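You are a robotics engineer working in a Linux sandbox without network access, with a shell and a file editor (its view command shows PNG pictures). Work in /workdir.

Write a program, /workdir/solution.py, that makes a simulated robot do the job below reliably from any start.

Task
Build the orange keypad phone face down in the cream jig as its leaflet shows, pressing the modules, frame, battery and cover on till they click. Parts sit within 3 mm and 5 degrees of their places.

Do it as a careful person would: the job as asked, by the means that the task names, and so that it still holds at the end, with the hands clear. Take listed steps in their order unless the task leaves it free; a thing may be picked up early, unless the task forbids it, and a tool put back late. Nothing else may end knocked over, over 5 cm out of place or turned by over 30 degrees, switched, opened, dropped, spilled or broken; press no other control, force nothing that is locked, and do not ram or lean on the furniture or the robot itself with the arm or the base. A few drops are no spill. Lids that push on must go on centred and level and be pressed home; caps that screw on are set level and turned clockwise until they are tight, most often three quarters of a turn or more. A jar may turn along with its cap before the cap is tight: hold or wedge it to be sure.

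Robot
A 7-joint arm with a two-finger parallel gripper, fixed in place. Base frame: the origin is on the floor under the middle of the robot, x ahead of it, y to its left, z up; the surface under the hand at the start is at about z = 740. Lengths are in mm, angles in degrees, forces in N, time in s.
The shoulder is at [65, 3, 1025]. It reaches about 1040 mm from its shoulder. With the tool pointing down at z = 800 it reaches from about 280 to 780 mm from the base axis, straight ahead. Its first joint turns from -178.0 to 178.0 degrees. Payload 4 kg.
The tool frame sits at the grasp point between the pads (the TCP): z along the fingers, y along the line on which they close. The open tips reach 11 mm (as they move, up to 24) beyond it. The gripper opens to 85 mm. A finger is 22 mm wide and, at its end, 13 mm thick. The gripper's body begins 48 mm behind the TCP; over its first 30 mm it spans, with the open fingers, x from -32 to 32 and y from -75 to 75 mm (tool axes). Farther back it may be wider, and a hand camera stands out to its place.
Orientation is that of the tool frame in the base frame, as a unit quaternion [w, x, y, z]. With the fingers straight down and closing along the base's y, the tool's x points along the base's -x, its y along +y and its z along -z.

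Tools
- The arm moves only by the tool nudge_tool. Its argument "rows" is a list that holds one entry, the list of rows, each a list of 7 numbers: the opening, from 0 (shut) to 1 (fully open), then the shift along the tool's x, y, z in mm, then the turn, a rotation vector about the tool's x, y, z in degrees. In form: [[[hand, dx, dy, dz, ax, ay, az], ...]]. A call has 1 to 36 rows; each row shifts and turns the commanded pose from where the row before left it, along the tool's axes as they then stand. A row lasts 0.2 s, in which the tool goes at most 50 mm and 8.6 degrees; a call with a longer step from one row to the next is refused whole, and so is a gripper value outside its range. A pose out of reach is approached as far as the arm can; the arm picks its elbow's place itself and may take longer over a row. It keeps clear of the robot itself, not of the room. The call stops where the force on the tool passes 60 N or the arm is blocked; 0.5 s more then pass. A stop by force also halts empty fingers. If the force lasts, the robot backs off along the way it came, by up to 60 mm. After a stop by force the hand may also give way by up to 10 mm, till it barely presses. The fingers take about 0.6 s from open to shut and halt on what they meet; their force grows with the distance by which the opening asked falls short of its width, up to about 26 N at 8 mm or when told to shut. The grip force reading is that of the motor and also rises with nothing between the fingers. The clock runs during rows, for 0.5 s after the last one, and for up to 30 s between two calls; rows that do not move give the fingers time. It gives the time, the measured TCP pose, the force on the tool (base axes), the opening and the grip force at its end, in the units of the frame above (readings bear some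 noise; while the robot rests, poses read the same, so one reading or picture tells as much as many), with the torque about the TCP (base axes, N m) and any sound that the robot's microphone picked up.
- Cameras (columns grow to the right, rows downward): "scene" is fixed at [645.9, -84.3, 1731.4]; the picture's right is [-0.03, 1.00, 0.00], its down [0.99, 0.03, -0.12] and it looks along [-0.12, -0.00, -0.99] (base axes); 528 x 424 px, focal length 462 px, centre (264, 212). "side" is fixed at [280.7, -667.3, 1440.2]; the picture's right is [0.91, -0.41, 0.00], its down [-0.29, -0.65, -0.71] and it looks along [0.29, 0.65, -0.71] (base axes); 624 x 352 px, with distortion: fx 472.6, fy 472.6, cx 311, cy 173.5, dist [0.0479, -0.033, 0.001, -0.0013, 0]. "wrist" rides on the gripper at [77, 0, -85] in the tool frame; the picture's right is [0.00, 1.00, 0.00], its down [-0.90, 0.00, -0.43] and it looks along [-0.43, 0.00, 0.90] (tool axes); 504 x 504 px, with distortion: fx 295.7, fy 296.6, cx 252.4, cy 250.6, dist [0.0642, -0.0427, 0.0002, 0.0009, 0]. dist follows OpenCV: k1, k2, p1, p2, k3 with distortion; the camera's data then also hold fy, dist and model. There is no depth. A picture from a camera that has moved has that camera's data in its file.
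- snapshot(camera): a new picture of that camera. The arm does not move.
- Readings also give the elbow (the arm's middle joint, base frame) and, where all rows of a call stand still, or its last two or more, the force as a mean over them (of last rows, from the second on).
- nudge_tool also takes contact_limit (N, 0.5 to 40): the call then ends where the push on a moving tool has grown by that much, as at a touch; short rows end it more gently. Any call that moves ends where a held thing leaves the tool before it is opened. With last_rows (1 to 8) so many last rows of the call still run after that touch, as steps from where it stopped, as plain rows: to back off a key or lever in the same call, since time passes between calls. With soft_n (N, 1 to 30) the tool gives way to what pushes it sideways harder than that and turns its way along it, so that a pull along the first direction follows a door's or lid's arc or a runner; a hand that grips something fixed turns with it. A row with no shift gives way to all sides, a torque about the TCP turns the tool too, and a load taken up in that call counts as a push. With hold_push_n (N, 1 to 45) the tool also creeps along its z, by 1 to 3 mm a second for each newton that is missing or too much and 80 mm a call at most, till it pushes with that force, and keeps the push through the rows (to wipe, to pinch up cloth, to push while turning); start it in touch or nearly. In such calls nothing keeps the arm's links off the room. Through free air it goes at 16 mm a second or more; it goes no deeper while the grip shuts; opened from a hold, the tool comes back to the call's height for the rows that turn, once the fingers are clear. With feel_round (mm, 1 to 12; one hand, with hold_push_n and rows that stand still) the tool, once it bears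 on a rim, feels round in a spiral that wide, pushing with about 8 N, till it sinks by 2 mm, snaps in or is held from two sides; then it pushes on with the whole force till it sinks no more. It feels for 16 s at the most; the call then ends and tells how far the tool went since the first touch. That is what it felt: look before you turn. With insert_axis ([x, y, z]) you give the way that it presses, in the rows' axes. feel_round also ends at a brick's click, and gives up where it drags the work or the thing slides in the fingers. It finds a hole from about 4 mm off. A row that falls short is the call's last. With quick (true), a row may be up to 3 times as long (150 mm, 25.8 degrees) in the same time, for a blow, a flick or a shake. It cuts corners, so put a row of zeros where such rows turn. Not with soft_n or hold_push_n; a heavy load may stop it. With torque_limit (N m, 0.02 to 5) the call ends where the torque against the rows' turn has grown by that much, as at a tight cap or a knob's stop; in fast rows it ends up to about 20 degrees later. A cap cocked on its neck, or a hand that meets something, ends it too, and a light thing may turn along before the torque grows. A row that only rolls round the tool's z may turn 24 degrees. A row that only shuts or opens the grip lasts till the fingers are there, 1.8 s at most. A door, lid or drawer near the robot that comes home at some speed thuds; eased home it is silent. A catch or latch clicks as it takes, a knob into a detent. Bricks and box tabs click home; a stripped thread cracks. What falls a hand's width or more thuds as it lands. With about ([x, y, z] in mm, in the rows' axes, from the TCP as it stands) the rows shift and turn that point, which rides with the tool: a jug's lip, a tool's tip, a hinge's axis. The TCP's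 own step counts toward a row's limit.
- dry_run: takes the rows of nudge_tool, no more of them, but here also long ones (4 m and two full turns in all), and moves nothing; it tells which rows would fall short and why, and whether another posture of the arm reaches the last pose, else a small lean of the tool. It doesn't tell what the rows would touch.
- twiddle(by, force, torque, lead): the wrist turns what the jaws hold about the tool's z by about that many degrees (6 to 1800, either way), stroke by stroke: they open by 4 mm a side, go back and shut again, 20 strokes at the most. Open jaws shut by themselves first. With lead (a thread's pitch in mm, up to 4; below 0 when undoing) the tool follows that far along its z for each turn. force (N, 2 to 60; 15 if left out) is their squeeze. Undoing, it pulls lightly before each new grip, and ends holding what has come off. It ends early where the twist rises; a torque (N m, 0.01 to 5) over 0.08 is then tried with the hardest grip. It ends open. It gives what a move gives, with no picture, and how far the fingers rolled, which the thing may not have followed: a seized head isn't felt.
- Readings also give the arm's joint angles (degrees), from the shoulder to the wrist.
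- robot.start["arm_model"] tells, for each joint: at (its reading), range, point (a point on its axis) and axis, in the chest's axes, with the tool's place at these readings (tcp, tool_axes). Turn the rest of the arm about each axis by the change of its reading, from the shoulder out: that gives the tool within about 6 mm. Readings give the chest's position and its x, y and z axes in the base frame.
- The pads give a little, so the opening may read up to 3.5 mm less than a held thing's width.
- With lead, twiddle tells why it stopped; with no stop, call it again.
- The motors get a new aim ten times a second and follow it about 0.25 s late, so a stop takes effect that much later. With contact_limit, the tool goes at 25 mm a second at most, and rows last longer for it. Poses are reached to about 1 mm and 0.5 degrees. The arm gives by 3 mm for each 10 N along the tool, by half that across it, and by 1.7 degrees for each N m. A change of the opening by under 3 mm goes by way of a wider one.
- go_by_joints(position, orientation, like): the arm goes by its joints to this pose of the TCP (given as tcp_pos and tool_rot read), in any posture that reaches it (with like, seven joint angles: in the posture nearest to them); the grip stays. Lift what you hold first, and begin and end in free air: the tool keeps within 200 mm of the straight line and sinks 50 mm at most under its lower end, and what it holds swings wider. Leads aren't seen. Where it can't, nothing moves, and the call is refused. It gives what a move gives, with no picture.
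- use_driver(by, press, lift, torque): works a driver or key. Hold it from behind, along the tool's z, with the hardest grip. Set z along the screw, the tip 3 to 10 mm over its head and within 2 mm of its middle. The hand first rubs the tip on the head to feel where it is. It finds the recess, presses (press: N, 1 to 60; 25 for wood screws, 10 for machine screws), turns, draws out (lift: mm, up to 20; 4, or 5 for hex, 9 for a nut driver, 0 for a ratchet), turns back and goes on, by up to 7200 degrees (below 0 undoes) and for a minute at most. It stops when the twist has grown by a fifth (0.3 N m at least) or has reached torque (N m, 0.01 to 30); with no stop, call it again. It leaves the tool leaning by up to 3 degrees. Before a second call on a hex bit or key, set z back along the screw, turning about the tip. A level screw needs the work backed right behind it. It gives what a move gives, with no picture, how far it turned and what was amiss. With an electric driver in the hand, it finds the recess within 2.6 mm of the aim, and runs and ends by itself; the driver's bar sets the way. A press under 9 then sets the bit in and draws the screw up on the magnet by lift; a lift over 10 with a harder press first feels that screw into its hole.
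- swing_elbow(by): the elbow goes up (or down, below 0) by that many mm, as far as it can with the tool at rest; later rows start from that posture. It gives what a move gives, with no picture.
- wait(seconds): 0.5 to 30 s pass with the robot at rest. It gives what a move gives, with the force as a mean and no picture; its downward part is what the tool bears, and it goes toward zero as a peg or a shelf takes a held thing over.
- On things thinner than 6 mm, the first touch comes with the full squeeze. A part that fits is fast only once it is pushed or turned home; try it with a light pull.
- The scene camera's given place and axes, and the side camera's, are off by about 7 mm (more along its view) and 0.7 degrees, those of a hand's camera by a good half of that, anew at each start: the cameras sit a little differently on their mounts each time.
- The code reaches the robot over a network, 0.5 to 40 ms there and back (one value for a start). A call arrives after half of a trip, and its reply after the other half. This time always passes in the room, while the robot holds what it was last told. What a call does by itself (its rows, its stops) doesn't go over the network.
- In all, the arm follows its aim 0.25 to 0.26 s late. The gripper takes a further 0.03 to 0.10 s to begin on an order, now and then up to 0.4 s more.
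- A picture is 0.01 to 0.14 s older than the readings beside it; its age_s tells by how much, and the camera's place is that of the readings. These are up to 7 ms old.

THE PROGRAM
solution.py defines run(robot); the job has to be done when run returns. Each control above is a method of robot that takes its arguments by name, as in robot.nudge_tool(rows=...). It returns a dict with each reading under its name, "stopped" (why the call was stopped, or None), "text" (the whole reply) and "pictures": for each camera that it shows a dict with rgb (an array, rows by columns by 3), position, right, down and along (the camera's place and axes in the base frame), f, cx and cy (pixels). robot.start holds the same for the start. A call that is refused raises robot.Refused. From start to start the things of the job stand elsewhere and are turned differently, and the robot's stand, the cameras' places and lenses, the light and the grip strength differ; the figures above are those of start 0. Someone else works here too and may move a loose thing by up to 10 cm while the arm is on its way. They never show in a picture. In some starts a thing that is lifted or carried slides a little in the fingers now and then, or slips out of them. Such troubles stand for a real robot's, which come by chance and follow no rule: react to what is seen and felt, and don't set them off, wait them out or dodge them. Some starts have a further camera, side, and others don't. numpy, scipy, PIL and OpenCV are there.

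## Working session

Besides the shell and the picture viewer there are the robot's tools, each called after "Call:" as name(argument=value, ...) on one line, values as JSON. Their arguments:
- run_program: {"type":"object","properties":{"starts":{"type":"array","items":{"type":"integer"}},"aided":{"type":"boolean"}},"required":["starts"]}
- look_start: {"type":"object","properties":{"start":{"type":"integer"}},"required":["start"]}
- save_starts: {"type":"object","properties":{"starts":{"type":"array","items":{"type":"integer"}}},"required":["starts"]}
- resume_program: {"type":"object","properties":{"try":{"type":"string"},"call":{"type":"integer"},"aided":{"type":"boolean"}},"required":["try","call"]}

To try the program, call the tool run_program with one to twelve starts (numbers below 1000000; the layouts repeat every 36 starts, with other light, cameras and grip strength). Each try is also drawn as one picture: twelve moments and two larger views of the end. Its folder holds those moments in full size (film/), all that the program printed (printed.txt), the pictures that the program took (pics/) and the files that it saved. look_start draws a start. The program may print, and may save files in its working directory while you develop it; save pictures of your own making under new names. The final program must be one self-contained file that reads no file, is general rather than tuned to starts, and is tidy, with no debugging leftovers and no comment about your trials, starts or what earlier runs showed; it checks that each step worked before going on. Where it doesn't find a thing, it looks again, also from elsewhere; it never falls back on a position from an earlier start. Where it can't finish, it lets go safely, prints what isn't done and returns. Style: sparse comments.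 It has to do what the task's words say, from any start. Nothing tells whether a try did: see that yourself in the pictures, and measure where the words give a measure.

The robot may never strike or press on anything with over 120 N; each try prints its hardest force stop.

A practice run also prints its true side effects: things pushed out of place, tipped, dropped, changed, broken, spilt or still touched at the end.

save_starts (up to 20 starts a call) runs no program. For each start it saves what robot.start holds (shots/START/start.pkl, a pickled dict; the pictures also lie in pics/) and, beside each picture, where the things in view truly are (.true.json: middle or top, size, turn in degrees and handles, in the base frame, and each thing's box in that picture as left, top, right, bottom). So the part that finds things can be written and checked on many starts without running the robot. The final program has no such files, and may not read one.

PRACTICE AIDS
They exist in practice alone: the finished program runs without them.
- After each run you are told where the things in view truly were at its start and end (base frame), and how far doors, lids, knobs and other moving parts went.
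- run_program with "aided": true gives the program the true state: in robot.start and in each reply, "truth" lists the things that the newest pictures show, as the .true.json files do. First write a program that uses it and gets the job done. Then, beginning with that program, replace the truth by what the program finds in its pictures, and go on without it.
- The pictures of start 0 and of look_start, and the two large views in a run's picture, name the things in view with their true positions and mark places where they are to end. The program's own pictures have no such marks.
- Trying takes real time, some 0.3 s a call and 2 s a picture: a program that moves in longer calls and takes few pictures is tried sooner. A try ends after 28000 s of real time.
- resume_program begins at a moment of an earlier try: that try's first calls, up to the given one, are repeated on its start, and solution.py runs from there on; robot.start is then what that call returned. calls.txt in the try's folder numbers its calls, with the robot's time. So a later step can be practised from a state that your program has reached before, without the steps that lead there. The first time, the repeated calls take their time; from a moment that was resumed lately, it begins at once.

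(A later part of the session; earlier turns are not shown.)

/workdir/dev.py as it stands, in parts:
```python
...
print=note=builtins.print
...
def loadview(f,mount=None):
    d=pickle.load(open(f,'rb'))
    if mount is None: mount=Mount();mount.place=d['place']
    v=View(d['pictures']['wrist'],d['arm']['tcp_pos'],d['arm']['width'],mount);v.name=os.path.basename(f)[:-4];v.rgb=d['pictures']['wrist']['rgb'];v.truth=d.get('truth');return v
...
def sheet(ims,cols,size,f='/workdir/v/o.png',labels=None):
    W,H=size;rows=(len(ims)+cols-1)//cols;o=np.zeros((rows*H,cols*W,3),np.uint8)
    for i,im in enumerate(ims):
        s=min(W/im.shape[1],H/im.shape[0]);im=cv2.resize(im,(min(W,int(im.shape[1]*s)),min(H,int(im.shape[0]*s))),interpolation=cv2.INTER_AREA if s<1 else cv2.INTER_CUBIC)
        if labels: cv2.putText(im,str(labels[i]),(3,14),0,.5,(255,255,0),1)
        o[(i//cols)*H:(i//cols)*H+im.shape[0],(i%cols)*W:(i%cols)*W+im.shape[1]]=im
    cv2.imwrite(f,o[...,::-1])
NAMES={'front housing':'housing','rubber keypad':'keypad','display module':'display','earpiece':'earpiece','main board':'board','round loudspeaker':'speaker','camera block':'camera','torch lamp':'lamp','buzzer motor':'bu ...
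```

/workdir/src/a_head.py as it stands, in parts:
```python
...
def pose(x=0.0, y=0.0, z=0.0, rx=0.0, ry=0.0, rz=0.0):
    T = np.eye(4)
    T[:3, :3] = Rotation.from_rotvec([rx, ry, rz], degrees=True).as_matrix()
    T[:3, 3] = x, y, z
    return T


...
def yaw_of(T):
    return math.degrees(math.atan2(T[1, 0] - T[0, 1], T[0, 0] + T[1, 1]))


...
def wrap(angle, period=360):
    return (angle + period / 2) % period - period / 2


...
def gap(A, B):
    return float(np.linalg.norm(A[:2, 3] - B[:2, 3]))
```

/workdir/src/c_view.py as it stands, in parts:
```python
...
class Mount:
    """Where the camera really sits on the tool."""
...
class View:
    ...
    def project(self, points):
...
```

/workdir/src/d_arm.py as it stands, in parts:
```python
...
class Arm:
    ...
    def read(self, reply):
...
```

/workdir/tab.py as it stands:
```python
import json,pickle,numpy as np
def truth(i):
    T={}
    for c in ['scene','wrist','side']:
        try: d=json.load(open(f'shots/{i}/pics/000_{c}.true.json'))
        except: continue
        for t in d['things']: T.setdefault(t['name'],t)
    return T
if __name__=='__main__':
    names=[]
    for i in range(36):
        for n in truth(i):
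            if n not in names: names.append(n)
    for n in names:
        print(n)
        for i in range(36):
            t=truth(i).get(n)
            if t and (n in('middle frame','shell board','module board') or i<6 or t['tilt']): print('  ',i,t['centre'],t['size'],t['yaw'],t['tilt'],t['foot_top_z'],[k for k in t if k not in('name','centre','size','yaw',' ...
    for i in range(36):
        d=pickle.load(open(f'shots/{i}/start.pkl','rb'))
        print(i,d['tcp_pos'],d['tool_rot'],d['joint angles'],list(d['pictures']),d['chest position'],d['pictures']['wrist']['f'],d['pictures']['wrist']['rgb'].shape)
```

Call:
run_program(starts=[24,25,26,27,28,29,30,31,32,33,34,35], aided=true)

```text
start 24: the program ran to its end; ended at 204 s after 114 calls; force stops 0; side effects: none; picture: runs/020_start24/film.png
truly, at the start (base frame, mm): front housing middle [577.0, 237.0, 757.0], turned -92.0 degrees; rubber keypad middle [576.0, -117.0, 755.0], turned -86.0 degrees; display module middle [577.0, -197.0, 754.0], turned -93.0 degrees; earpiece middle [710.0, -99.0, 754.0], turned -84.0 degrees; main board middle [573.0, 147.0, 754.0], turned -94.0 degrees; round loudspeaker middle [651.0, -115.0, 755.0], turned -89.0 degrees; camera block middle [741.0, -153.0, 756.0], turned -83.0 degrees; torch lamp middle [743.0, -205.0, 756.0], turned -89.0 degrees; buzzer motor middle [760.0, -98.0, 755.0], turned -94.0 degrees; middle frame middle [723.0, 23.0, 753.0], turned 90.0 degrees; block battery middle [662.0, -195.0, 757.0], turned -85.0 degrees; battery cover middle [733.0, 140.0, 754.0], turned -92.0 degrees; shell board middle [655.0, 189.0, 746.0], turned -92.0 degrees; push button middle [555.0, 355.0, 757.0], turned -90.0 degrees; port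 bung middle [521.0, 389.0, 757.0], turned -87.0 degrees
truly, at the end (base frame, mm): front housing middle [577.0, 237.0, 757.0], turned -92.0 degrees; rubber keypad middle [576.0, -117.0, 755.0], turned -86.0 degrees; display module middle [577.0, -197.0, 754.0], turned -93.0 degrees; earpiece middle [710.0, -99.0, 754.0], turned -84.0 degrees; main board middle [573.0, 147.0, 754.0], turned -94.0 degrees; round loudspeaker middle [651.0, -115.0, 755.0], turned -89.0 degrees; camera block middle [741.0, -153.0, 756.0], turned -83.0 degrees; torch lamp middle [743.0, -205.0, 756.0], turned -89.0 degrees; buzzer motor middle [760.0, -98.0, 755.0], turned -94.0 degrees; middle frame middle [723.0, 23.0, 753.0], turned 90.0 degrees; block battery middle [662.0, -195.0, 757.0], turned -85.0 degrees; battery cover middle [733.0, 140.0, 754.0], turned -92.0 degrees; module board middle [671.0, -155.0, 746.0], turned -89.0 degrees; keypad phone leaflet middle [983.0, -2.0, 873.0], turned -95.0 degrees; shell board middle [655.0, 189.0, 746.0], turned -92.0 degrees

start 25: the program ran to its end; ended at 207 s after 114 calls; force stops 0; side effects: none; picture: runs/020_start25/film.png
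truly, at the start (base frame, mm): front housing middle [528.0, 276.0, 757.0], turned -92.0 degrees; rubber keypad middle [469.0, -113.0, 755.0], turned -85.0 degrees; display module middle [472.0, -193.0, 754.0], turned -92.0 degrees; earpiece middle [603.0, -93.0, 754.0], turned -83.0 degrees; main board middle [525.0, 186.0, 754.0], turned -94.0 degrees; round loudspeaker middle [544.0, -110.0, 755.0], turned -88.0 degrees; camera block middle [635.0, -147.0, 756.0], turned -82.0 degrees; torch lamp middle [637.0, -199.0, 756.0], turned -88.0 degrees; buzzer motor middle [653.0, -91.0, 755.0], turned -93.0 degrees; middle frame middle [697.0, 77.0, 751.0], turned 98.0 degrees; block battery middle [557.0, -190.0, 757.0], turned -84.0 degrees; battery cover middle [685.0, 180.0, 754.0], turned -92.0 degrees; shell board middle [606.0, 228.0, 746.0], turned -92.0 degrees; push button middle [505.0, 405.0, 757.0], turned -90.0 degrees; port bung middle [471.0, 439.0, 757.0], turned -87.0 degrees; charge display middle [539.0, 443.0, 757.0], turned -94.0 degrees
truly, at the end (base frame, mm): front housing middle [528.0, 276.0, 757.0], turned -92.0 degrees; rubber keypad middle [469.0, -113.0, 755.0], turned -85.0 degrees; display module middle [472.0, -193.0, 754.0], turned -92.0 degrees; earpiece middle [603.0, -93.0, 754.0], turned -83.0 degrees; main board middle [525.0, 186.0, 754.0], turned -94.0 degrees; round loudspeaker middle [544.0, -110.0, 755.0], turned -88.0 degrees; camera block middle [635.0, -147.0, 756.0], turned -82.0 degrees; torch lamp middle [637.0, -199.0, 756.0], turned -88.0 degrees; buzzer motor middle [653.0, -91.0, 755.0], turned -93.0 degrees; middle frame middle [697.0, 77.0, 751.0], turned 98.0 degrees; block battery middle [557.0, -190.0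, 757.0], turned -84.0 degrees; battery cover middle [685.0, 180.0, 754.0], turned -92.0 degrees; module board middle [566.0, -149.0, 746.0], turned -88.0 degrees; shell board middle [606.0, 228.0, 746.0], turned -92.0 degrees; keypad phone leaflet middle [919.0, 104.0, 873.0], turned -88.0 degrees

start 26: the program ran to its end; ended at 206 s after 114 calls; force stops 0; side effects: none; picture: runs/020_start26/film.png
truly, at the start (base frame, mm): front housing middle [615.0, 255.0, 757.0], turned -90.0 degrees; rubber keypad middle [557.0, -99.0, 755.0], turned -88.0 degrees; display module middle [556.0, -179.0, 754.0], turned -95.0 degrees; earpiece middle [693.0, -86.0, 754.0], turned -86.0 degrees; main board middle [617.0, 164.0, 754.0], turned -93.0 degrees; round loudspeaker middle [632.0, -100.0, 755.0], turned -91.0 degrees; camera block middle [722.0, -141.0, 756.0], turned -85.0 degrees; torch lamp middle [721.0, -193.0, 756.0], turned -91.0 degrees; buzzer motor middle [743.0, -86.0, 755.0], turned -96.0 degrees; middle frame middle [532.0, 116.0, 753.0], turned -83.0 degrees; block battery middle [641.0, -180.0, 757.0], turned -87.0 degrees; battery cover middle [775.0, 165.0, 754.0], turned -90.0 degrees; module board middle [652.0, -140.0, 746.0], turned -91.0 degrees
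truly, at the end (base frame, mm): front housing middle [615.0, 255.0, 757.0], turned -90.0 degrees; rubber keypad middle [557.0, -99.0, 755.0], turned -88.0 degrees; display module middle [556.0, -179.0, 754.0], turned -95.0 degrees; earpiece middle [693.0, -86.0, 754.0], turned -86.0 degrees; main board middle [617.0, 164.0, 754.0], turned -93.0 degrees; round loudspeaker middle [632.0, -100.0, 755.0], turned -91.0 degrees; camera block middle [722.0, -141.0, 756.0], turned -85.0 degrees; torch lamp middle [721.0, -193.0, 756.0], turned -91.0 degrees; buzzer motor middle [743.0, -86.0, 755.0], turned -96.0 degrees; middle frame middle [532.0, 116.0, 753.0], turned -83.0 degrees; block battery middle [641.0, -180.0, 757.0], turned -87.0 degrees; battery cover middle [775.0, 165.0, 754.0], turned -90.0 degrees; module board middle [652.0, -140.0, 746.0], turned -91.0 degrees; shell board middle [695.0, 210.0, 746.0], turned -90.0 degrees; keypad phone leaflet middle [1009.0, 55.0, 873.0], turned -94.0 degrees

start 27: the program ran to its end; ended at 208 s after 114 calls; force stops 0; side effects: none; picture: runs/020_start27/film.png
truly, at the start (base frame, mm): front housing middle [515.0, 188.0, 757.0], turned -85.0 degrees; rubber keypad middle [470.0, -178.0, 755.0], turned -81.0 degrees; display module middle [478.0, -258.0, 754.0], turned -88.0 degrees; earpiece middle [603.0, -150.0, 754.0], turned -79.0 degrees; main board middle [522.0, 98.0, 754.0], turned -87.0 degrees; round loudspeaker middle [545.0, -170.0, 755.0], turned -84.0 degrees; camera block middle [638.0, -201.0, 756.0], turned -78.0 degrees; torch lamp middle [643.0, -253.0, 756.0], turned -84.0 degrees; buzzer motor middle [653.0, -145.0, 755.0], turned -89.0 degrees; middle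 frame middle [737.0, 218.0, 754.0], turned -172.0 degrees; block battery middle [563.0, -249.0, 757.0], turned -80.0 degrees; battery cover middle [682.0, 112.0, 754.0], turned -85.0 degrees; module board middle [568.0, -208.0, 746.0], turned -84.0 degrees
truly, at the end (base frame, mm): front housing middle [515.0, 188.0, 757.0], turned -85.0 degrees; rubber keypad middle [470.0, -178.0, 755.0], turned -81.0 degrees; display module middle [478.0, -258.0, 754.0], turned -88.0 degrees; earpiece middle [603.0, -150.0, 754.0], turned -79.0 degrees; main board middle [522.0, 98.0, 754.0], turned -87.0 degrees; round loudspeaker middle [545.0, -170.0, 755.0], turned -84.0 degrees; camera block middle [638.0, -201.0, 756.0], turned -78.0 degrees; torch lamp middle [643.0, -253.0, 756.0], turned -84.0 degrees; buzzer motor middle [653.0, -145.0, 755.0], turned -89.0 degrees; middle frame middle [737.0, 218.0, 754.0], turned -172.0 degrees; block battery middle [563.0, -249.0, 757.0], turned -80.0 degrees; battery cover middle [682.0, 112.0, 754.0], turned -85.0 degrees; module board middle [568.0, -208.0, 746.0], turned -84.0 degrees; keypad phone leaflet middle [938.0, -33.0, 873.0], turned -89.0 degrees; shell board middle [598.0, 150.0, 746.0], turned -85.0 degrees

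start 28: the program ran to its end; ended at 205 s after 114 calls; force stops 0; side effects: none; picture: runs/020_start28/film.png
truly, at the start (base frame, mm): front housing middle [596.0, 207.0, 757.0], turned -84.0 degrees; rubber keypad middle [560.0, -171.0, 755.0], turned -83.0 degrees; display module middle [565.0, -251.0, 754.0], turned -90.0 degrees; earpiece middle [694.0, -148.0, 754.0], turned -81.0 degrees; main board middle [606.0, 118.0, 754.0], turned -86.0 degrees; round loudspeaker middle [635.0, -166.0, 755.0], turned -86.0 degrees; camera block middle [727.0, -201.0, 756.0], turned -80.0 degrees; torch lamp middle [730.0, -253.0, 756.0], turned -86.0 degrees; buzzer motor middle [743.0, -145.0, 755.0], turned -91.0 degrees; middle frame middle [813.0, -47.0, 747.0], turned -170.0 degrees; block battery middle [650.0, -246.0, 757.0], turned -82.0 degrees; battery cover middle [765.0, 134.0, 754.0], turned -84.0 degrees; port bung middle [571.0, 389.0, 757.0], turned -87.0 degrees; push button middle [605.0, 355.0, 757.0], turned -90.0 degrees; fittings board middle [605.0, 415.0, 746.0], turned -90.0 degrees; circuit board middle [605.0, 457.0, 758.0], turned -88.0 degrees
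truly, at the end (base frame, mm): front housing middle [596.0, 207.0, 757.0], turned -84.0 degrees; rubber keypad middle [560.0, -171.0, 755.0], turned -83.0 degrees; display module middle [565.0, -251.0, 754.0], turned -90.0 degrees; earpiece middle [694.0, -148.0, 754.0], turned -81.0 degrees; main board middle [606.0, 118.0, 754.0], turned -86.0 degrees; round loudspeaker middle [635.0, -166.0, 755.0], turned -86.0 degrees; camera block middle [727.0, -201.0, 756.0], turned -80.0 degrees; torch lamp middle [730.0, -253.0, 756.0], turned -86.0 degrees; buzzer motor middle [743.0, -145.0, 755.0], turned -91.0 degrees; middle frame middle [813.0, -47.0, 747.0], turned -170.0 degrees; block battery middle [650.0, -246.0, 757.0], turned -82.0 degrees; battery cover middle [765.0, 134.0, 754.0], turned -84.0 degrees; module board middle [657.0, -205.0, 746.0], turned -86.0 degrees; keypad phone leaflet middle [995.0, 0.0, 873.0], turned -85.0 degrees; shell board middle [680.0, 171.0, 746.0], turned -84.0 degrees

start 29: the program ran to its end; ended at 210 s after 114 calls; force stops 0; side effects: none; picture: runs/020_start29/film.png
truly, at the start (base frame, mm): front housing middle [551.0, 304.0, 757.0], turned -86.0 degrees; rubber keypad middle [571.0, -30.0, 755.0], turned -90.0 degrees; display module middle [566.0, -110.0, 754.0], turned -97.0 degrees; earpiece middle [706.0, -22.0, 754.0], turned -88.0 degrees; main board middle [557.0, 214.0, 754.0], turned -88.0 degrees; round loudspeaker middle [646.0, -34.0, 755.0], turned -93.0 degrees; camera block middle [733.0, -79.0, 756.0], turned -87.0 degrees; torch lamp middle [730.0, -131.0, 756.0], turned -93.0 degrees; buzzer motor middle [756.0, -25.0, 755.0], turned -98.0 degrees; middle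 frame middle [705.0, 343.0, 756.0], turned -98.0 degrees; block battery middle [651.0, -114.0, 757.0], turned -89.0 degrees; battery cover middle [716.0, 225.0, 754.0], turned -86.0 degrees; module board middle [663.0, -75.0, 746.0], turned -93.0 degrees; shell board middle [633.0, 264.0, 746.0], turned -86.0 degrees
truly, at the end (base frame, mm): front housing middle [551.0, 304.0, 757.0], turned -86.0 degrees; rubber keypad middle [571.0, -30.0, 755.0], turned -90.0 degrees; display module middle [566.0, -110.0, 754.0], turned -97.0 degrees; earpiece middle [706.0, -22.0, 754.0], turned -88.0 degrees; main board middle [557.0, 214.0, 754.0], turned -88.0 degrees; round loudspeaker middle [646.0, -34.0, 755.0], turned -93.0 degrees; camera block middle [733.0, -79.0, 756.0], turned -87.0 degrees; torch lamp middle [730.0, -131.0, 756.0], turned -93.0 degrees; buzzer motor middle [756.0, -25.0, 755.0], turned -98.0 degrees; middle frame middle [705.0, 343.0, 756.0], turned -98.0 degrees; block battery middle [651.0, -114.0, 757.0], turned -89.0 degrees; battery cover middle [716.0, 225.0, 754.0], turned -86.0 degrees; module board middle [663.0, -75.0, 746.0], turned -93.0 degrees; keypad phone leaflet middle [947.0, 16.0, 873.0], turned -86.0 degrees; shell board middle [633.0, 264.0, 746.0], turned -86.0 degrees

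start 30: the program ran to its end; ended at 206 s after 114 calls; force stops 0; side effects: none; picture: runs/020_start30/film.png
truly, at the start (base frame, mm): front housing middle [551.0, 158.0, 757.0], turned -90.0 degrees; rubber keypad middle [468.0, -189.0, 755.0], turned -82.0 degrees; display module middle [476.0, -268.0, 754.0], turned -89.0 degrees; earpiece middle [602.0, -162.0, 754.0], turned -80.0 degrees; main board middle [551.0, 68.0, 754.0], turned -92.0 degrees; round loudspeaker middle [543.0, -182.0, 755.0], turned -85.0 degrees; camera block middle [636.0, -214.0, 756.0], turned -79.0 degrees; torch lamp middle [641.0, -265.0, 756.0], turned -85.0 degrees; buzzer motor middle [651.0, -157.0, 755.0], turned -90.0 degrees; middle frame middle [532.0, -70.0, 757.0], turned -83.0 degrees; block battery middle [560.0, -261.0, 757.0], turned -81.0 degrees; battery cover middle [711.0, 68.0, 754.0], turned -90.0 degrees; module board middle [567.0, -220.0, 746.0], turned -85.0 degrees; shell board middle [631.0, 113.0, 746.0], turned -90.0 degrees
truly, at the end (base frame, mm): front housing middle [551.0, 158.0, 757.0], turned -90.0 degrees; rubber keypad middle [468.0, -189.0, 755.0], turned -82.0 degrees; display module middle [476.0, -268.0, 754.0], turned -89.0 degrees; earpiece middle [602.0, -162.0, 754.0], turned -80.0 degrees; main board middle [551.0, 68.0, 754.0], turned -92.0 degrees; round loudspeaker middle [543.0, -182.0, 755.0], turned -85.0 degrees; camera block middle [636.0, -214.0, 756.0], turned -79.0 degrees; torch lamp middle [641.0, -265.0, 756.0], turned -85.0 degrees; buzzer motor middle [651.0, -157.0, 755.0], turned -90.0 degrees; middle frame middle [532.0, -70.0, 757.0], turned -83.0 degrees; block battery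 middle [560.0, -261.0, 757.0], turned -81.0 degrees; battery cover middle [711.0, 68.0, 754.0], turned -90.0 degrees; module board middle [567.0, -220.0, 746.0], turned -85.0 degrees; shell board middle [631.0, 113.0, 746.0], turned -90.0 degrees; keypad phone leaflet middle [950.0, -65.0, 873.0], turned -94.0 degrees

start 31: the program ran to its end; ended at 206 s after 114 calls; force stops 0; side effects: none; picture: runs/020_start31/film.png
truly, at the start (base frame, mm): front housing middle [513.0, 332.0, 757.0], turned -93.0 degrees; rubber keypad middle [474.0, -70.0, 755.0], turned -90.0 degrees; display module middle [470.0, -149.0, 754.0], turned -97.0 degrees; earpiece middle [609.0, -61.0, 754.0], turned -88.0 degrees; main board middle [509.0, 242.0, 754.0], turned -95.0 degrees; round loudspeaker middle [549.0, -73.0, 755.0], turned -93.0 degrees; camera block middle [637.0, -117.0, 756.0], turned -87.0 degrees; torch lamp middle [634.0, -169.0, 756.0], turned -93.0 degrees; buzzer motor middle [659.0, -63.0, 755.0], turned -98.0 degrees; middle frame middle [619.0, 71.0, 756.0], turned 170.0 degrees; block battery middle [555.0, -153.0, 757.0], turned -89.0 degrees; battery cover middle [669.0, 235.0, 754.0], turned -93.0 degrees; module board middle [567.0, -114.0, 746.0], turned -93.0 degrees; shell board middle [591.0, 283.0, 746.0], turned -93.0 degrees
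truly, at the end (base frame, mm): front housing middle [513.0, 332.0, 757.0], turned -93.0 degrees; rubber keypad middle [474.0, -70.0, 755.0], turned -90.0 degrees; display module middle [470.0, -149.0, 754.0], turned -97.0 degrees; earpiece middle [609.0, -61.0, 754.0], turned -88.0 degrees; main board middle [509.0, 242.0, 754.0], turned -95.0 degrees; round loudspeaker middle [549.0, -73.0, 755.0], turned -93.0 degrees; camera block middle [637.0, -117.0, 756.0], turned -87.0 degrees; torch lamp middle [634.0, -169.0, 756.0], turned -93.0 degrees; buzzer motor middle [659.0, -63.0, 755.0], turned -98.0 degrees; middle frame middle [619.0, 71.0, 756.0], turned 170.0 degrees; block battery middle [555.0, -153.0, 757.0], turned -89.0 degrees; battery cover middle [669.0, 235.0, 754.0], turned -93.0 degrees; module board middle [567.0, -114.0, 746.0], turned -93.0 degrees; keypad phone leaflet middle [920.0, 33.0, 873.0], turned -101.0 degrees; shell board middle [591.0, 283.0, 746.0], turned -93.0 degrees

start 32: the program ran to its end; ended at 204 s after 114 calls; force stops 0; side effects: none; picture: runs/020_start32/film.png
truly, at the start (base frame, mm): front housing middle [589.0, 156.0, 757.0], turned -96.0 degrees; rubber keypad middle [559.0, -207.0, 755.0], turned -69.0 degrees; display module middle [583.0, -283.0, 754.0], turned -76.0 degrees; earpiece middle [682.0, -152.0, 754.0], turned -67.0 degrees; main board middle [580.0, 66.0, 754.0], turned -98.0 degrees; round loudspeaker middle [630.0, -184.0, 755.0], turned -72.0 degrees; camera block middle [728.0, -195.0, 756.0], turned -66.0 degrees; torch lamp middle [744.0, -244.0, 756.0], turned -72.0 degrees; buzzer motor middle [730.0, -136.0, 755.0], turned -77.0 degrees; middle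 frame middle [537.0, -5.0, 759.0], turned -135.0 degrees; block battery middle [664.0, -257.0, 757.0], turned -68.0 degrees; battery cover middle [739.0, 51.0, 754.0], turned -96.0 degrees; module board middle [661.0, -216.0, 746.0], turned -72.0 degrees
truly, at the end (base frame, mm): front housing middle [589.0, 156.0, 757.0], turned -96.0 degrees; rubber keypad middle [559.0, -207.0, 755.0], turned -69.0 degrees; display module middle [583.0, -283.0, 754.0], turned -76.0 degrees; earpiece middle [682.0, -152.0, 754.0], turned -67.0 degrees; main board middle [580.0, 66.0, 754.0], turned -98.0 degrees; round loudspeaker middle [630.0, -184.0, 755.0], turned -72.0 degrees; camera block middle [728.0, -195.0, 756.0], turned -66.0 degrees; torch lamp middle [744.0, -244.0, 756.0], turned -72.0 degrees; buzzer motor middle [730.0, -136.0, 755.0], turned -77.0 degrees; middle frame middle [537.0, -5.0, 759.0], turned -135.0 degrees; block battery middle [664.0, -257.0, 757.0], turned -68.0 degrees; battery cover middle [739.0, 51.0, 754.0], turned -96.0 degrees; module board middle [661.0, -216.0, 746.0], turned -72.0 degrees; keypad phone leaflet middle [973.0, -52.0, 873.0], turned -89.0 degrees; shell board middle [664.0, 103.0, 746.0], turned -96.0 degrees

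start 33: the program ran to its end; ended at 203 s after 114 calls; force stops 0; side effects: none; picture: runs/020_start33/film.png
truly, at the start (base frame, mm): front housing middle [522.0, 258.0, 757.0], turned -81.0 degrees; rubber keypad middle [466.0, -120.0, 755.0], turned -74.0 degrees; display module middle [484.0, -198.0, 754.0], turned -81.0 degrees; earpiece middle [594.0, -74.0, 754.0], turned -72.0 degrees; main board middle [537.0, 169.0, 754.0], turned -83.0 degrees; round loudspeaker middle [539.0, -102.0, 755.0], turned -77.0 degrees; camera block middle [636.0, -121.0, 756.0], turned -71.0 degrees; torch lamp middle [647.0, -171.0, 756.0], turned -77.0 degrees; buzzer motor middle [642.0, -63.0, 755.0], turned -82.0 degrees; middle frame middle [551.0, 63.0, 756.0], turned -88.0 degrees; block battery middle [567.0, -178.0, 757.0], turned -73.0 degrees; battery cover middle [695.0, 195.0, 754.0], turned -81.0 degrees; push button middle [505.0, 405.0, 757.0], turned -90.0 degrees; port bung middle [471.0, 439.0, 757.0], turned -87.0 degrees; charge display middle [539.0, 443.0, 757.0], turned -94.0 degrees; shell board middle [609.0, 227.0, 746.0], turned -81.0 degrees
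truly, at the end (base frame, mm): front housing middle [522.0, 258.0, 757.0], turned -81.0 degrees; rubber keypad middle [466.0, -120.0, 755.0], turned -74.0 degrees; display module middle [484.0, -198.0, 754.0], turned -81.0 degrees; earpiece middle [594.0, -74.0, 754.0], turned -72.0 degrees; main board middle [537.0, 169.0, 754.0], turned -83.0 degrees; round loudspeaker middle [539.0, -102.0, 755.0], turned -77.0 degrees; camera block middle [636.0, -121.0, 756.0], turned -71.0 degrees; torch lamp middle [647.0, -171.0, 756.0], turned -77.0 degrees; buzzer motor middle [642.0, -63.0, 755.0], turned -82.0 degrees; middle frame middle [551.0, 63.0, 756.0], turned -88.0 degrees; block battery middle [567.0, -178.0, 757.0], turned -73.0 degrees; battery cover middle [695.0, 195.0, 754.0], turned -81.0 degrees; module board middle [567.0, -137.0, 746.0], turned -77.0 degrees; shell board middle [609.0, 227.0, 746.0], turned -81.0 degrees; keypad phone leaflet middle [936.0, 120.0, 873.0], turned -77.0 degrees

start 34: the program ran to its end; ended at 208 s after 114 calls; force stops 0; side effects: none; picture: runs/020_start34/film.png
truly, at the start (base frame, mm): front housing middle [504.0, 206.0, 757.0], turned -85.0 degrees; rubber keypad middle [481.0, -162.0, 755.0], turned -80.0 degrees; display module middle [490.0, -242.0, 754.0], turned -87.0 degrees; earpiece middle [613.0, -131.0, 754.0], turned -78.0 degrees; main board middle [512.0, 116.0, 754.0], turned -87.0 degrees; round loudspeaker middle [555.0, -153.0, 755.0], turned -83.0 degrees; camera block middle [649.0, -182.0, 756.0], turned -77.0 degrees; torch lamp middle [656.0, -234.0, 756.0], turned -83.0 degrees; buzzer motor middle [663.0, -125.0, 755.0], turned -88.0 degrees; middle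 frame middle [462.0, -9.0, 754.0], turned 118.0 degrees; block battery middle [575.0, -232.0, 757.0], turned -79.0 degrees; battery cover middle [671.0, 131.0, 754.0], turned -85.0 degrees; module board middle [580.0, -191.0, 746.0], turned -83.0 degrees
truly, at the end (base frame, mm): front housing middle [504.0, 206.0, 757.0], turned -85.0 degrees; rubber keypad middle [481.0, -162.0, 755.0], turned -80.0 degrees; display module middle [490.0, -242.0, 754.0], turned -87.0 degrees; earpiece middle [613.0, -131.0, 754.0], turned -78.0 degrees; main board middle [512.0, 116.0, 754.0], turned -87.0 degrees; round loudspeaker middle [555.0, -153.0, 755.0], turned -83.0 degrees; camera block middle [649.0, -182.0, 756.0], turned -77.0 degrees; torch lamp middle [656.0, -234.0, 756.0], turned -83.0 degrees; buzzer motor middle [663.0, -125.0, 755.0], turned -88.0 degrees; middle frame middle [462.0, -9.0, 754.0], turned 118.0 degrees; block battery middle [575.0, -232.0, 757.0], turned -79.0 degrees; battery cover middle [671.0, 131.0, 754.0], turned -85.0 degrees; module board middle [580.0, -191.0, 746.0], turned -83.0 degrees; keypad phone leaflet middle [953.0, -33.0, 873.0], turned -98.0 degrees; shell board middle [587.0, 168.0, 746.0], turned -85.0 degrees

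start 35: the program ran to its end; ended at 208 s after 114 calls; force stops 0; side effects: none; picture: runs/020_start35/film.png
truly, at the start (base frame, mm): front housing middle [541.0, 234.0, 757.0], turned -89.0 degrees; rubber keypad middle [485.0, -161.0, 755.0], turned -92.0 degrees; display module middle [479.0, -240.0, 754.0], turned -99.0 degrees; earpiece middle [621.0, -157.0, 754.0], turned -90.0 degrees; main board middle [542.0, 144.0, 754.0], turned -91.0 degrees; round loudspeaker middle [560.0, -167.0, 755.0], turned -95.0 degrees; camera block middle [646.0, -214.0, 756.0], turned -89.0 degrees; torch lamp middle [642.0, -266.0, 756.0], turned -95.0 degrees; buzzer motor middle [671.0, -161.0, 755.0], turned -100.0 degrees; middle frame middle [633.0, -45.0, 754.0], turned 177.0 degrees; block battery middle [563.0, -247.0, 757.0], turned -91.0 degrees; battery cover middle [702.0, 146.0, 754.0], turned -89.0 degrees; module board middle [577.0, -208.0, 746.0], turned -95.0 degrees; shell board middle [621.0, 190.0, 746.0], turned -89.0 degrees
truly, at the end (base frame, mm): front housing middle [541.0, 234.0, 757.0], turned -89.0 degrees; rubber keypad middle [485.0, -161.0, 755.0], turned -92.0 degrees; display module middle [479.0, -240.0, 754.0], turned -99.0 degrees; earpiece middle [621.0, -157.0, 754.0], turned -90.0 degrees; main board middle [542.0, 144.0, 754.0], turned -91.0 degrees; round loudspeaker middle [560.0, -167.0, 755.0], turned -95.0 degrees; camera block middle [646.0, -214.0, 756.0], turned -89.0 degrees; torch lamp middle [642.0, -266.0, 756.0], turned -95.0 degrees; buzzer motor middle [671.0, -161.0, 755.0], turned -100.0 degrees; middle frame middle [633.0, -45.0, 754.0], turned 177.0 degrees; block battery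 middle [563.0, -247.0, 757.0], turned -91.0 degrees; battery cover middle [702.0, 146.0, 754.0], turned -89.0 degrees; module board middle [577.0, -208.0, 746.0], turned -95.0 degrees; keypad phone leaflet middle [936.0, 46.0, 873.0], turned -102.0 degrees; shell board middle [621.0, 190.0, 746.0], turned -89.0 degrees
```

```bash
cd /workdir; mkdir -p data; for i in $(seq 0 35); do ln -sfn $(ls -d /workdir/runs/0{18,19,20}_start$i 2>/dev/null) data/$i; done
cat > st.py <<'E'
from dev import *
import re
def state(i): return pickle.load(open(f'data/{i}/state.pk','rb'))
def views_of(i,name,st=None):
    st=st or state(i); m=Mount(); m.place=st['place']
    return [loadview(f'data/{i}/{n:03d}.pkl',m) for n in st['index'][name]]
from tab import truth as truth0
def true_of(i,name):
    for k,v in truth0(i).items():
        if NAMES.get(k)==name: return v
if __name__=='__main__':
  for i in range(36):
    st=state(i);L=open(f'data/{i}/log.txt').read().splitlines();t=true_of(i,'frame')
    f=st['where']['frame'];j=st['where']['jig']
    sc=lambda n:'/'.join(re.findall(r'\((?:np.float64\()?(0\.\d+)\)?,',[l for l in L if 'cand '+n in l][-1]))
    mid=(st['nests']['keypad'][:2,3]+st['nests']['board'][:2,3])/2
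    print(i,[l.split(None,2)[2] for l in L if 'MISS' in l or 'WRONG' in l],'frame',sc('frame'),'err %.0f %.0f'%(gap(f,pose(*t['centre'])),wrap(yaw_of(f)-t['yaw'])),'jig',sc('jig'),(j[:2,3]-mid).round(),round(yaw_of(j)),'lamp',sc('lamp'),'cam',sc('camera'),'ear',sc('earp'),'buz',sc('buzz'),'brd',sc('board'))
E
python st.py
```

```text
0 [] frame 0.52/0.24 err 2 -0 jig 0.42/0.37 [63. -9.] -90 lamp 0.67/0.29 cam 0.45/0.2 ear 0.39/0.16 buz 0.23/0.16 brd 0.47/0.22
1 [] frame 0.4/0.27 err 1 -0 jig 0.89/0.41 [51. 15.] -90 lamp 0.69/0.24 cam 0.68/0.19 ear 0.4/0.16 buz 0.58/0.14 brd 0.8/0.28
2 [] frame 0.29/0.26 err 12 -176 jig 0.63/0.33 [65.  5.] -90 lamp 0.7/0.24 cam 0.87/0.2 ear 0.52/0.16 buz 0.51/0.16 brd 0.67/0.22
3 [] frame 0.55/0.29 err 4 -2 jig 0.73/0.36 [ 27. -35.] -90 lamp 0.76/0.29 cam 0.82/0.21 ear 0.35/0.14 buz 0.63/0.16 brd 0.7/0.19
4 [] frame 0.26/0.24 err 474 -54 jig 0.69/0.33 [83. 12.] -90 lamp 0.63/0.25 cam 0.78/0.17 ear 0.35/0.17 buz 0.27/0.15 brd 0.65/0.23
5 [] frame 0.59/0.24 err 1 -0 jig 0.61/0.31 [59.  1.] -90 lamp 0.69/0.23 cam 0.78/0.15 ear 0.34/0.17 buz 0.59/0.22 brd 0.73/0.23
6 [] frame 0.45/0.21 err 4 2 jig 0.54/0.39 [ 60. -10.] -90 lamp 0.66/0.21 cam 0.7/0.18 ear 0.41/0.2 buz 0.51/0.16 brd 0.58/0.18
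7 [] frame 0.59/0.31 err 2 5 jig 0.81/0.33 [67. 12.] -90 lamp 0.78/0.24 cam 0.63/0.19 ear 0.49/0.14 buz 0.52/0.04 brd 0.71/0.25
8 [] frame 0.65/0.29 err 3 2 jig 0.79/0.41 [34. -5.] -90 lamp 0.8/0.25 cam 0.87/0.17 ear 0.52/0.18 buz 0.58/0.16 brd 0.56/0.19
9 [] frame 0.65/0.35 err 2 0 jig 0.86/0.43 [54. -5.] -90 lamp 0.74/0.28 cam 0.78/0.2 ear 0.31/0.16 buz 0.53/0.15 brd 0.76/0.24
10 [] frame 0.63/0.33 err 1 1 jig 0.64/0.42 [ 52. -12.] -90 lamp 0.72/0.29 cam 0.77/0.14 ear 0.35/0.18 buz 0.63/0.19 brd 0.67/0.24
11 [] frame 0.63/0.33 err 8 1 jig 0.62/0.39 [ 52. -18.] -90 lamp 0.73/0.24 cam 0.54/0.2 ear 0.34/0.15 buz 0.41/0.16 brd 0.66/0.23
12 [] frame 0.4/0.19 err 2 -1 jig 0.41/0.35 [36. -9.] -90 lamp 0.69/0.24 cam 0.43/0.07 ear 0.39/0.14 buz 0.51/0.01 brd 0.68/0.2
13 [] frame 0.47/0.29 err 2 1 jig 0.81/0.38 [56. 11.] -90 lamp 0.72/0.23 cam 0.72/0.21 ear 0.25/0.16 buz 0.51/0.15 brd 0.67/0.23
14 [] frame 0.41/0.22 err 1 -0 jig 0.49/0.41 [49.  6.] 90 lamp 0.67/0.21 cam 0.55/0.22 ear 0.48/0.15 buz 0.47/0.13 brd 0.59/0.22
15 [] frame 0.49/0.35 err 1 -0 jig 0.85/0.38 [31. 22.] -90 lamp 0.74/0.24 cam 0.81/0.18 ear 0.46/0.16 buz 0.56/0.17 brd 0.67/0.19
16 [] frame 0.46/0.22 err 2 1 jig 0.7/0.36 [ 81. -27.] -90 lamp 0.66/0.25 cam 0.6/0.2 ear 0.36/0.17 buz 0.48/0.01 brd 0.58/0.21
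17 [] frame 0.68/0.32 err 1 0 jig 0.58/0.33 [ 63. -17.] -90 lamp 0.76/0.27 cam 0.72/0.19 ear 0.48/0.16 buz 0.57/0.18 brd 0.74/0.24
18 [] frame 0.45/0.24 err 4 1 jig 0.6/0.39 [ 49. -28.] -90 lamp 0.68/0.24 cam 0.85/0.17 ear 0.38/0.19 buz 0.48/0.15 brd 0.54/0.2
19 [] frame 0.51/0.25 err 5 -1 jig 0.8/0.29 [37. -9.] -90 lamp 0.73/0.23 cam 0.7/0.14 ear 0.54/0.15 buz 0.63/0.05 brd 0.77/0.3
20 [] frame 0.66/0.25 err 3 1 jig 0.62/0.38 [63.  7.] 90 lamp 0.74/0.28 cam 0.67/0.2 ear 0.39/0.17 buz 0.41/0.2 brd 0.68/0.25
21 [] frame 0.48/0.25 err 1 0 jig 0.58/0.29 [64. 12.] -90 lamp 0.74/0.35 cam 0.75/0.26 ear 0.38/0.15 buz 0.53/0.17 brd 0.73/0.25
22 [] frame 0.6/0.35 err 1 0 jig 0.59/0.39 [ 64. -16.] -90 lamp 0.73/0.29 cam 0.66/0.32 ear 0.31/0.18 buz 0.52/0.18 brd 0.62/0.22
23 [] frame 0.56/0.26 err 1 -1 jig 0.73/0.42 [87. -4.] -90 lamp 0.81/0.31 cam 0.76/0.17 ear 0.39/0.19 buz 0.53/0.17 brd 0.69/0.24
24 [] frame 0.46/0.3 err 0 0 jig 0.75/0.39 [ 41. -30.] -90 lamp 0.77/0.25 cam 0.84/0.25 ear 0.47/0.16 buz 0.52/0.17 brd 0.71/0.26
25 [] frame 0.34/0.26 err 1 -0 jig 0.79/0.44 [67. -2.] -90 lamp 0.73/0.23 cam 0.72/0.3 ear 0.56/0.14 buz 0.49/0.18 brd 0.76/0.23
26 [] frame 0.51/0.3 err 3 180 jig 0.77/0.39 [77.  2.] -90 lamp 0.82/0.26 cam 0.88/0.26 ear 0.44/0.19 buz 0.54/0.17 brd 0.64/0.24
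27 [] frame 0.72/0.42 err 1 0 jig 0.82/0.4 [69. 24.] -90 lamp 0.75/0.26 cam 0.74/0.18 ear 0.59/0.19 buz 0.54/0.17 brd 0.65/0.24
28 [] frame 0.64/0.24 err 0 0 jig 0.83/0.39 [82. 11.] -90 lamp 0.7/0.32 cam 0.72/0.21 ear 0.43/0.16 buz 0.54/0.16 brd 0.7/0.22
29 ['WRONG earpiece', 'MISSING earpiece'] frame 0.49/0.2 err 1 -0 jig 0.77/0.39 [51. -7.] -90 lamp 0.67/0.26 cam 0.69/0.06 ear 0.17/0.15 buz 0.3/0.03 brd 0.65/0.2
30 [] frame 0.64/0.34 err 0 0 jig 0.45/0.39 [55. -3.] 90 lamp 0.74/0.3 cam 0.47/0.26 ear 0.51/0.16 buz 0.57/0.16 brd 0.68/0.24
31 [] frame 0.41/0.27 err 1 0 jig 0.53/0.33 [74. -1.] 90 lamp 0.74/0.24 cam 0.66/0.22 ear 0.57/0.16 buz 0.42/0.16 brd 0.7/0.18
32 [] frame 0.47/0.24 err 7 -1 jig 0.58/0.29 [45.  8.] -90 lamp 0.68/0.22 cam 0.64/0.19 ear 0.35/0.17 buz 0.56/0.19 brd 0.61/0.23
33 [] frame 0.5/0.33 err 0 1 jig 0.59/0.27 [63.  9.] -90 lamp 0.72/0.26 cam 0.65/0.21 ear 0.65/0.18 buz 0.43/0.17 brd 0.79/0.25
34 [] frame 0.6/0.25 err 2 0 jig 0.69/0.44 [68.  8.] -90 lamp 0.81/0.26 cam 0.74/0.17 ear 0.56/0.17 buz 0.56/0.18 brd 0.72/0.19
35 [] frame 0.63/0.3 err 1 0 jig 0.7/0.37 [51. -7.] -90 lamp 0.8/0.27 cam 0.71/0.17 ear 0.48/0.16 buz 0.48/0.18 brd 0.74/0.27
```

```bash
cd /workdir; python - <<'E'
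from st import *
ims=[];lab=[]
for i in (2,4,13,26,8,28):
    t=true_of(i,'frame');c=np.array(t['centre'])
    for v in views_of(i,'frame')[:2]:
        u=v.project(c[None])[0].astype(int);r=125
        im=v.rgb[max(0,u[1]-r):u[1]+r,max(0,u[0]-r):u[0]+r]
        ims.append((255*(im/255.)**0.7).astype(np.uint8));lab.append(i)
sheet(ims,4,(400,400),labels=lab)
E
```

```text
(no output)
```

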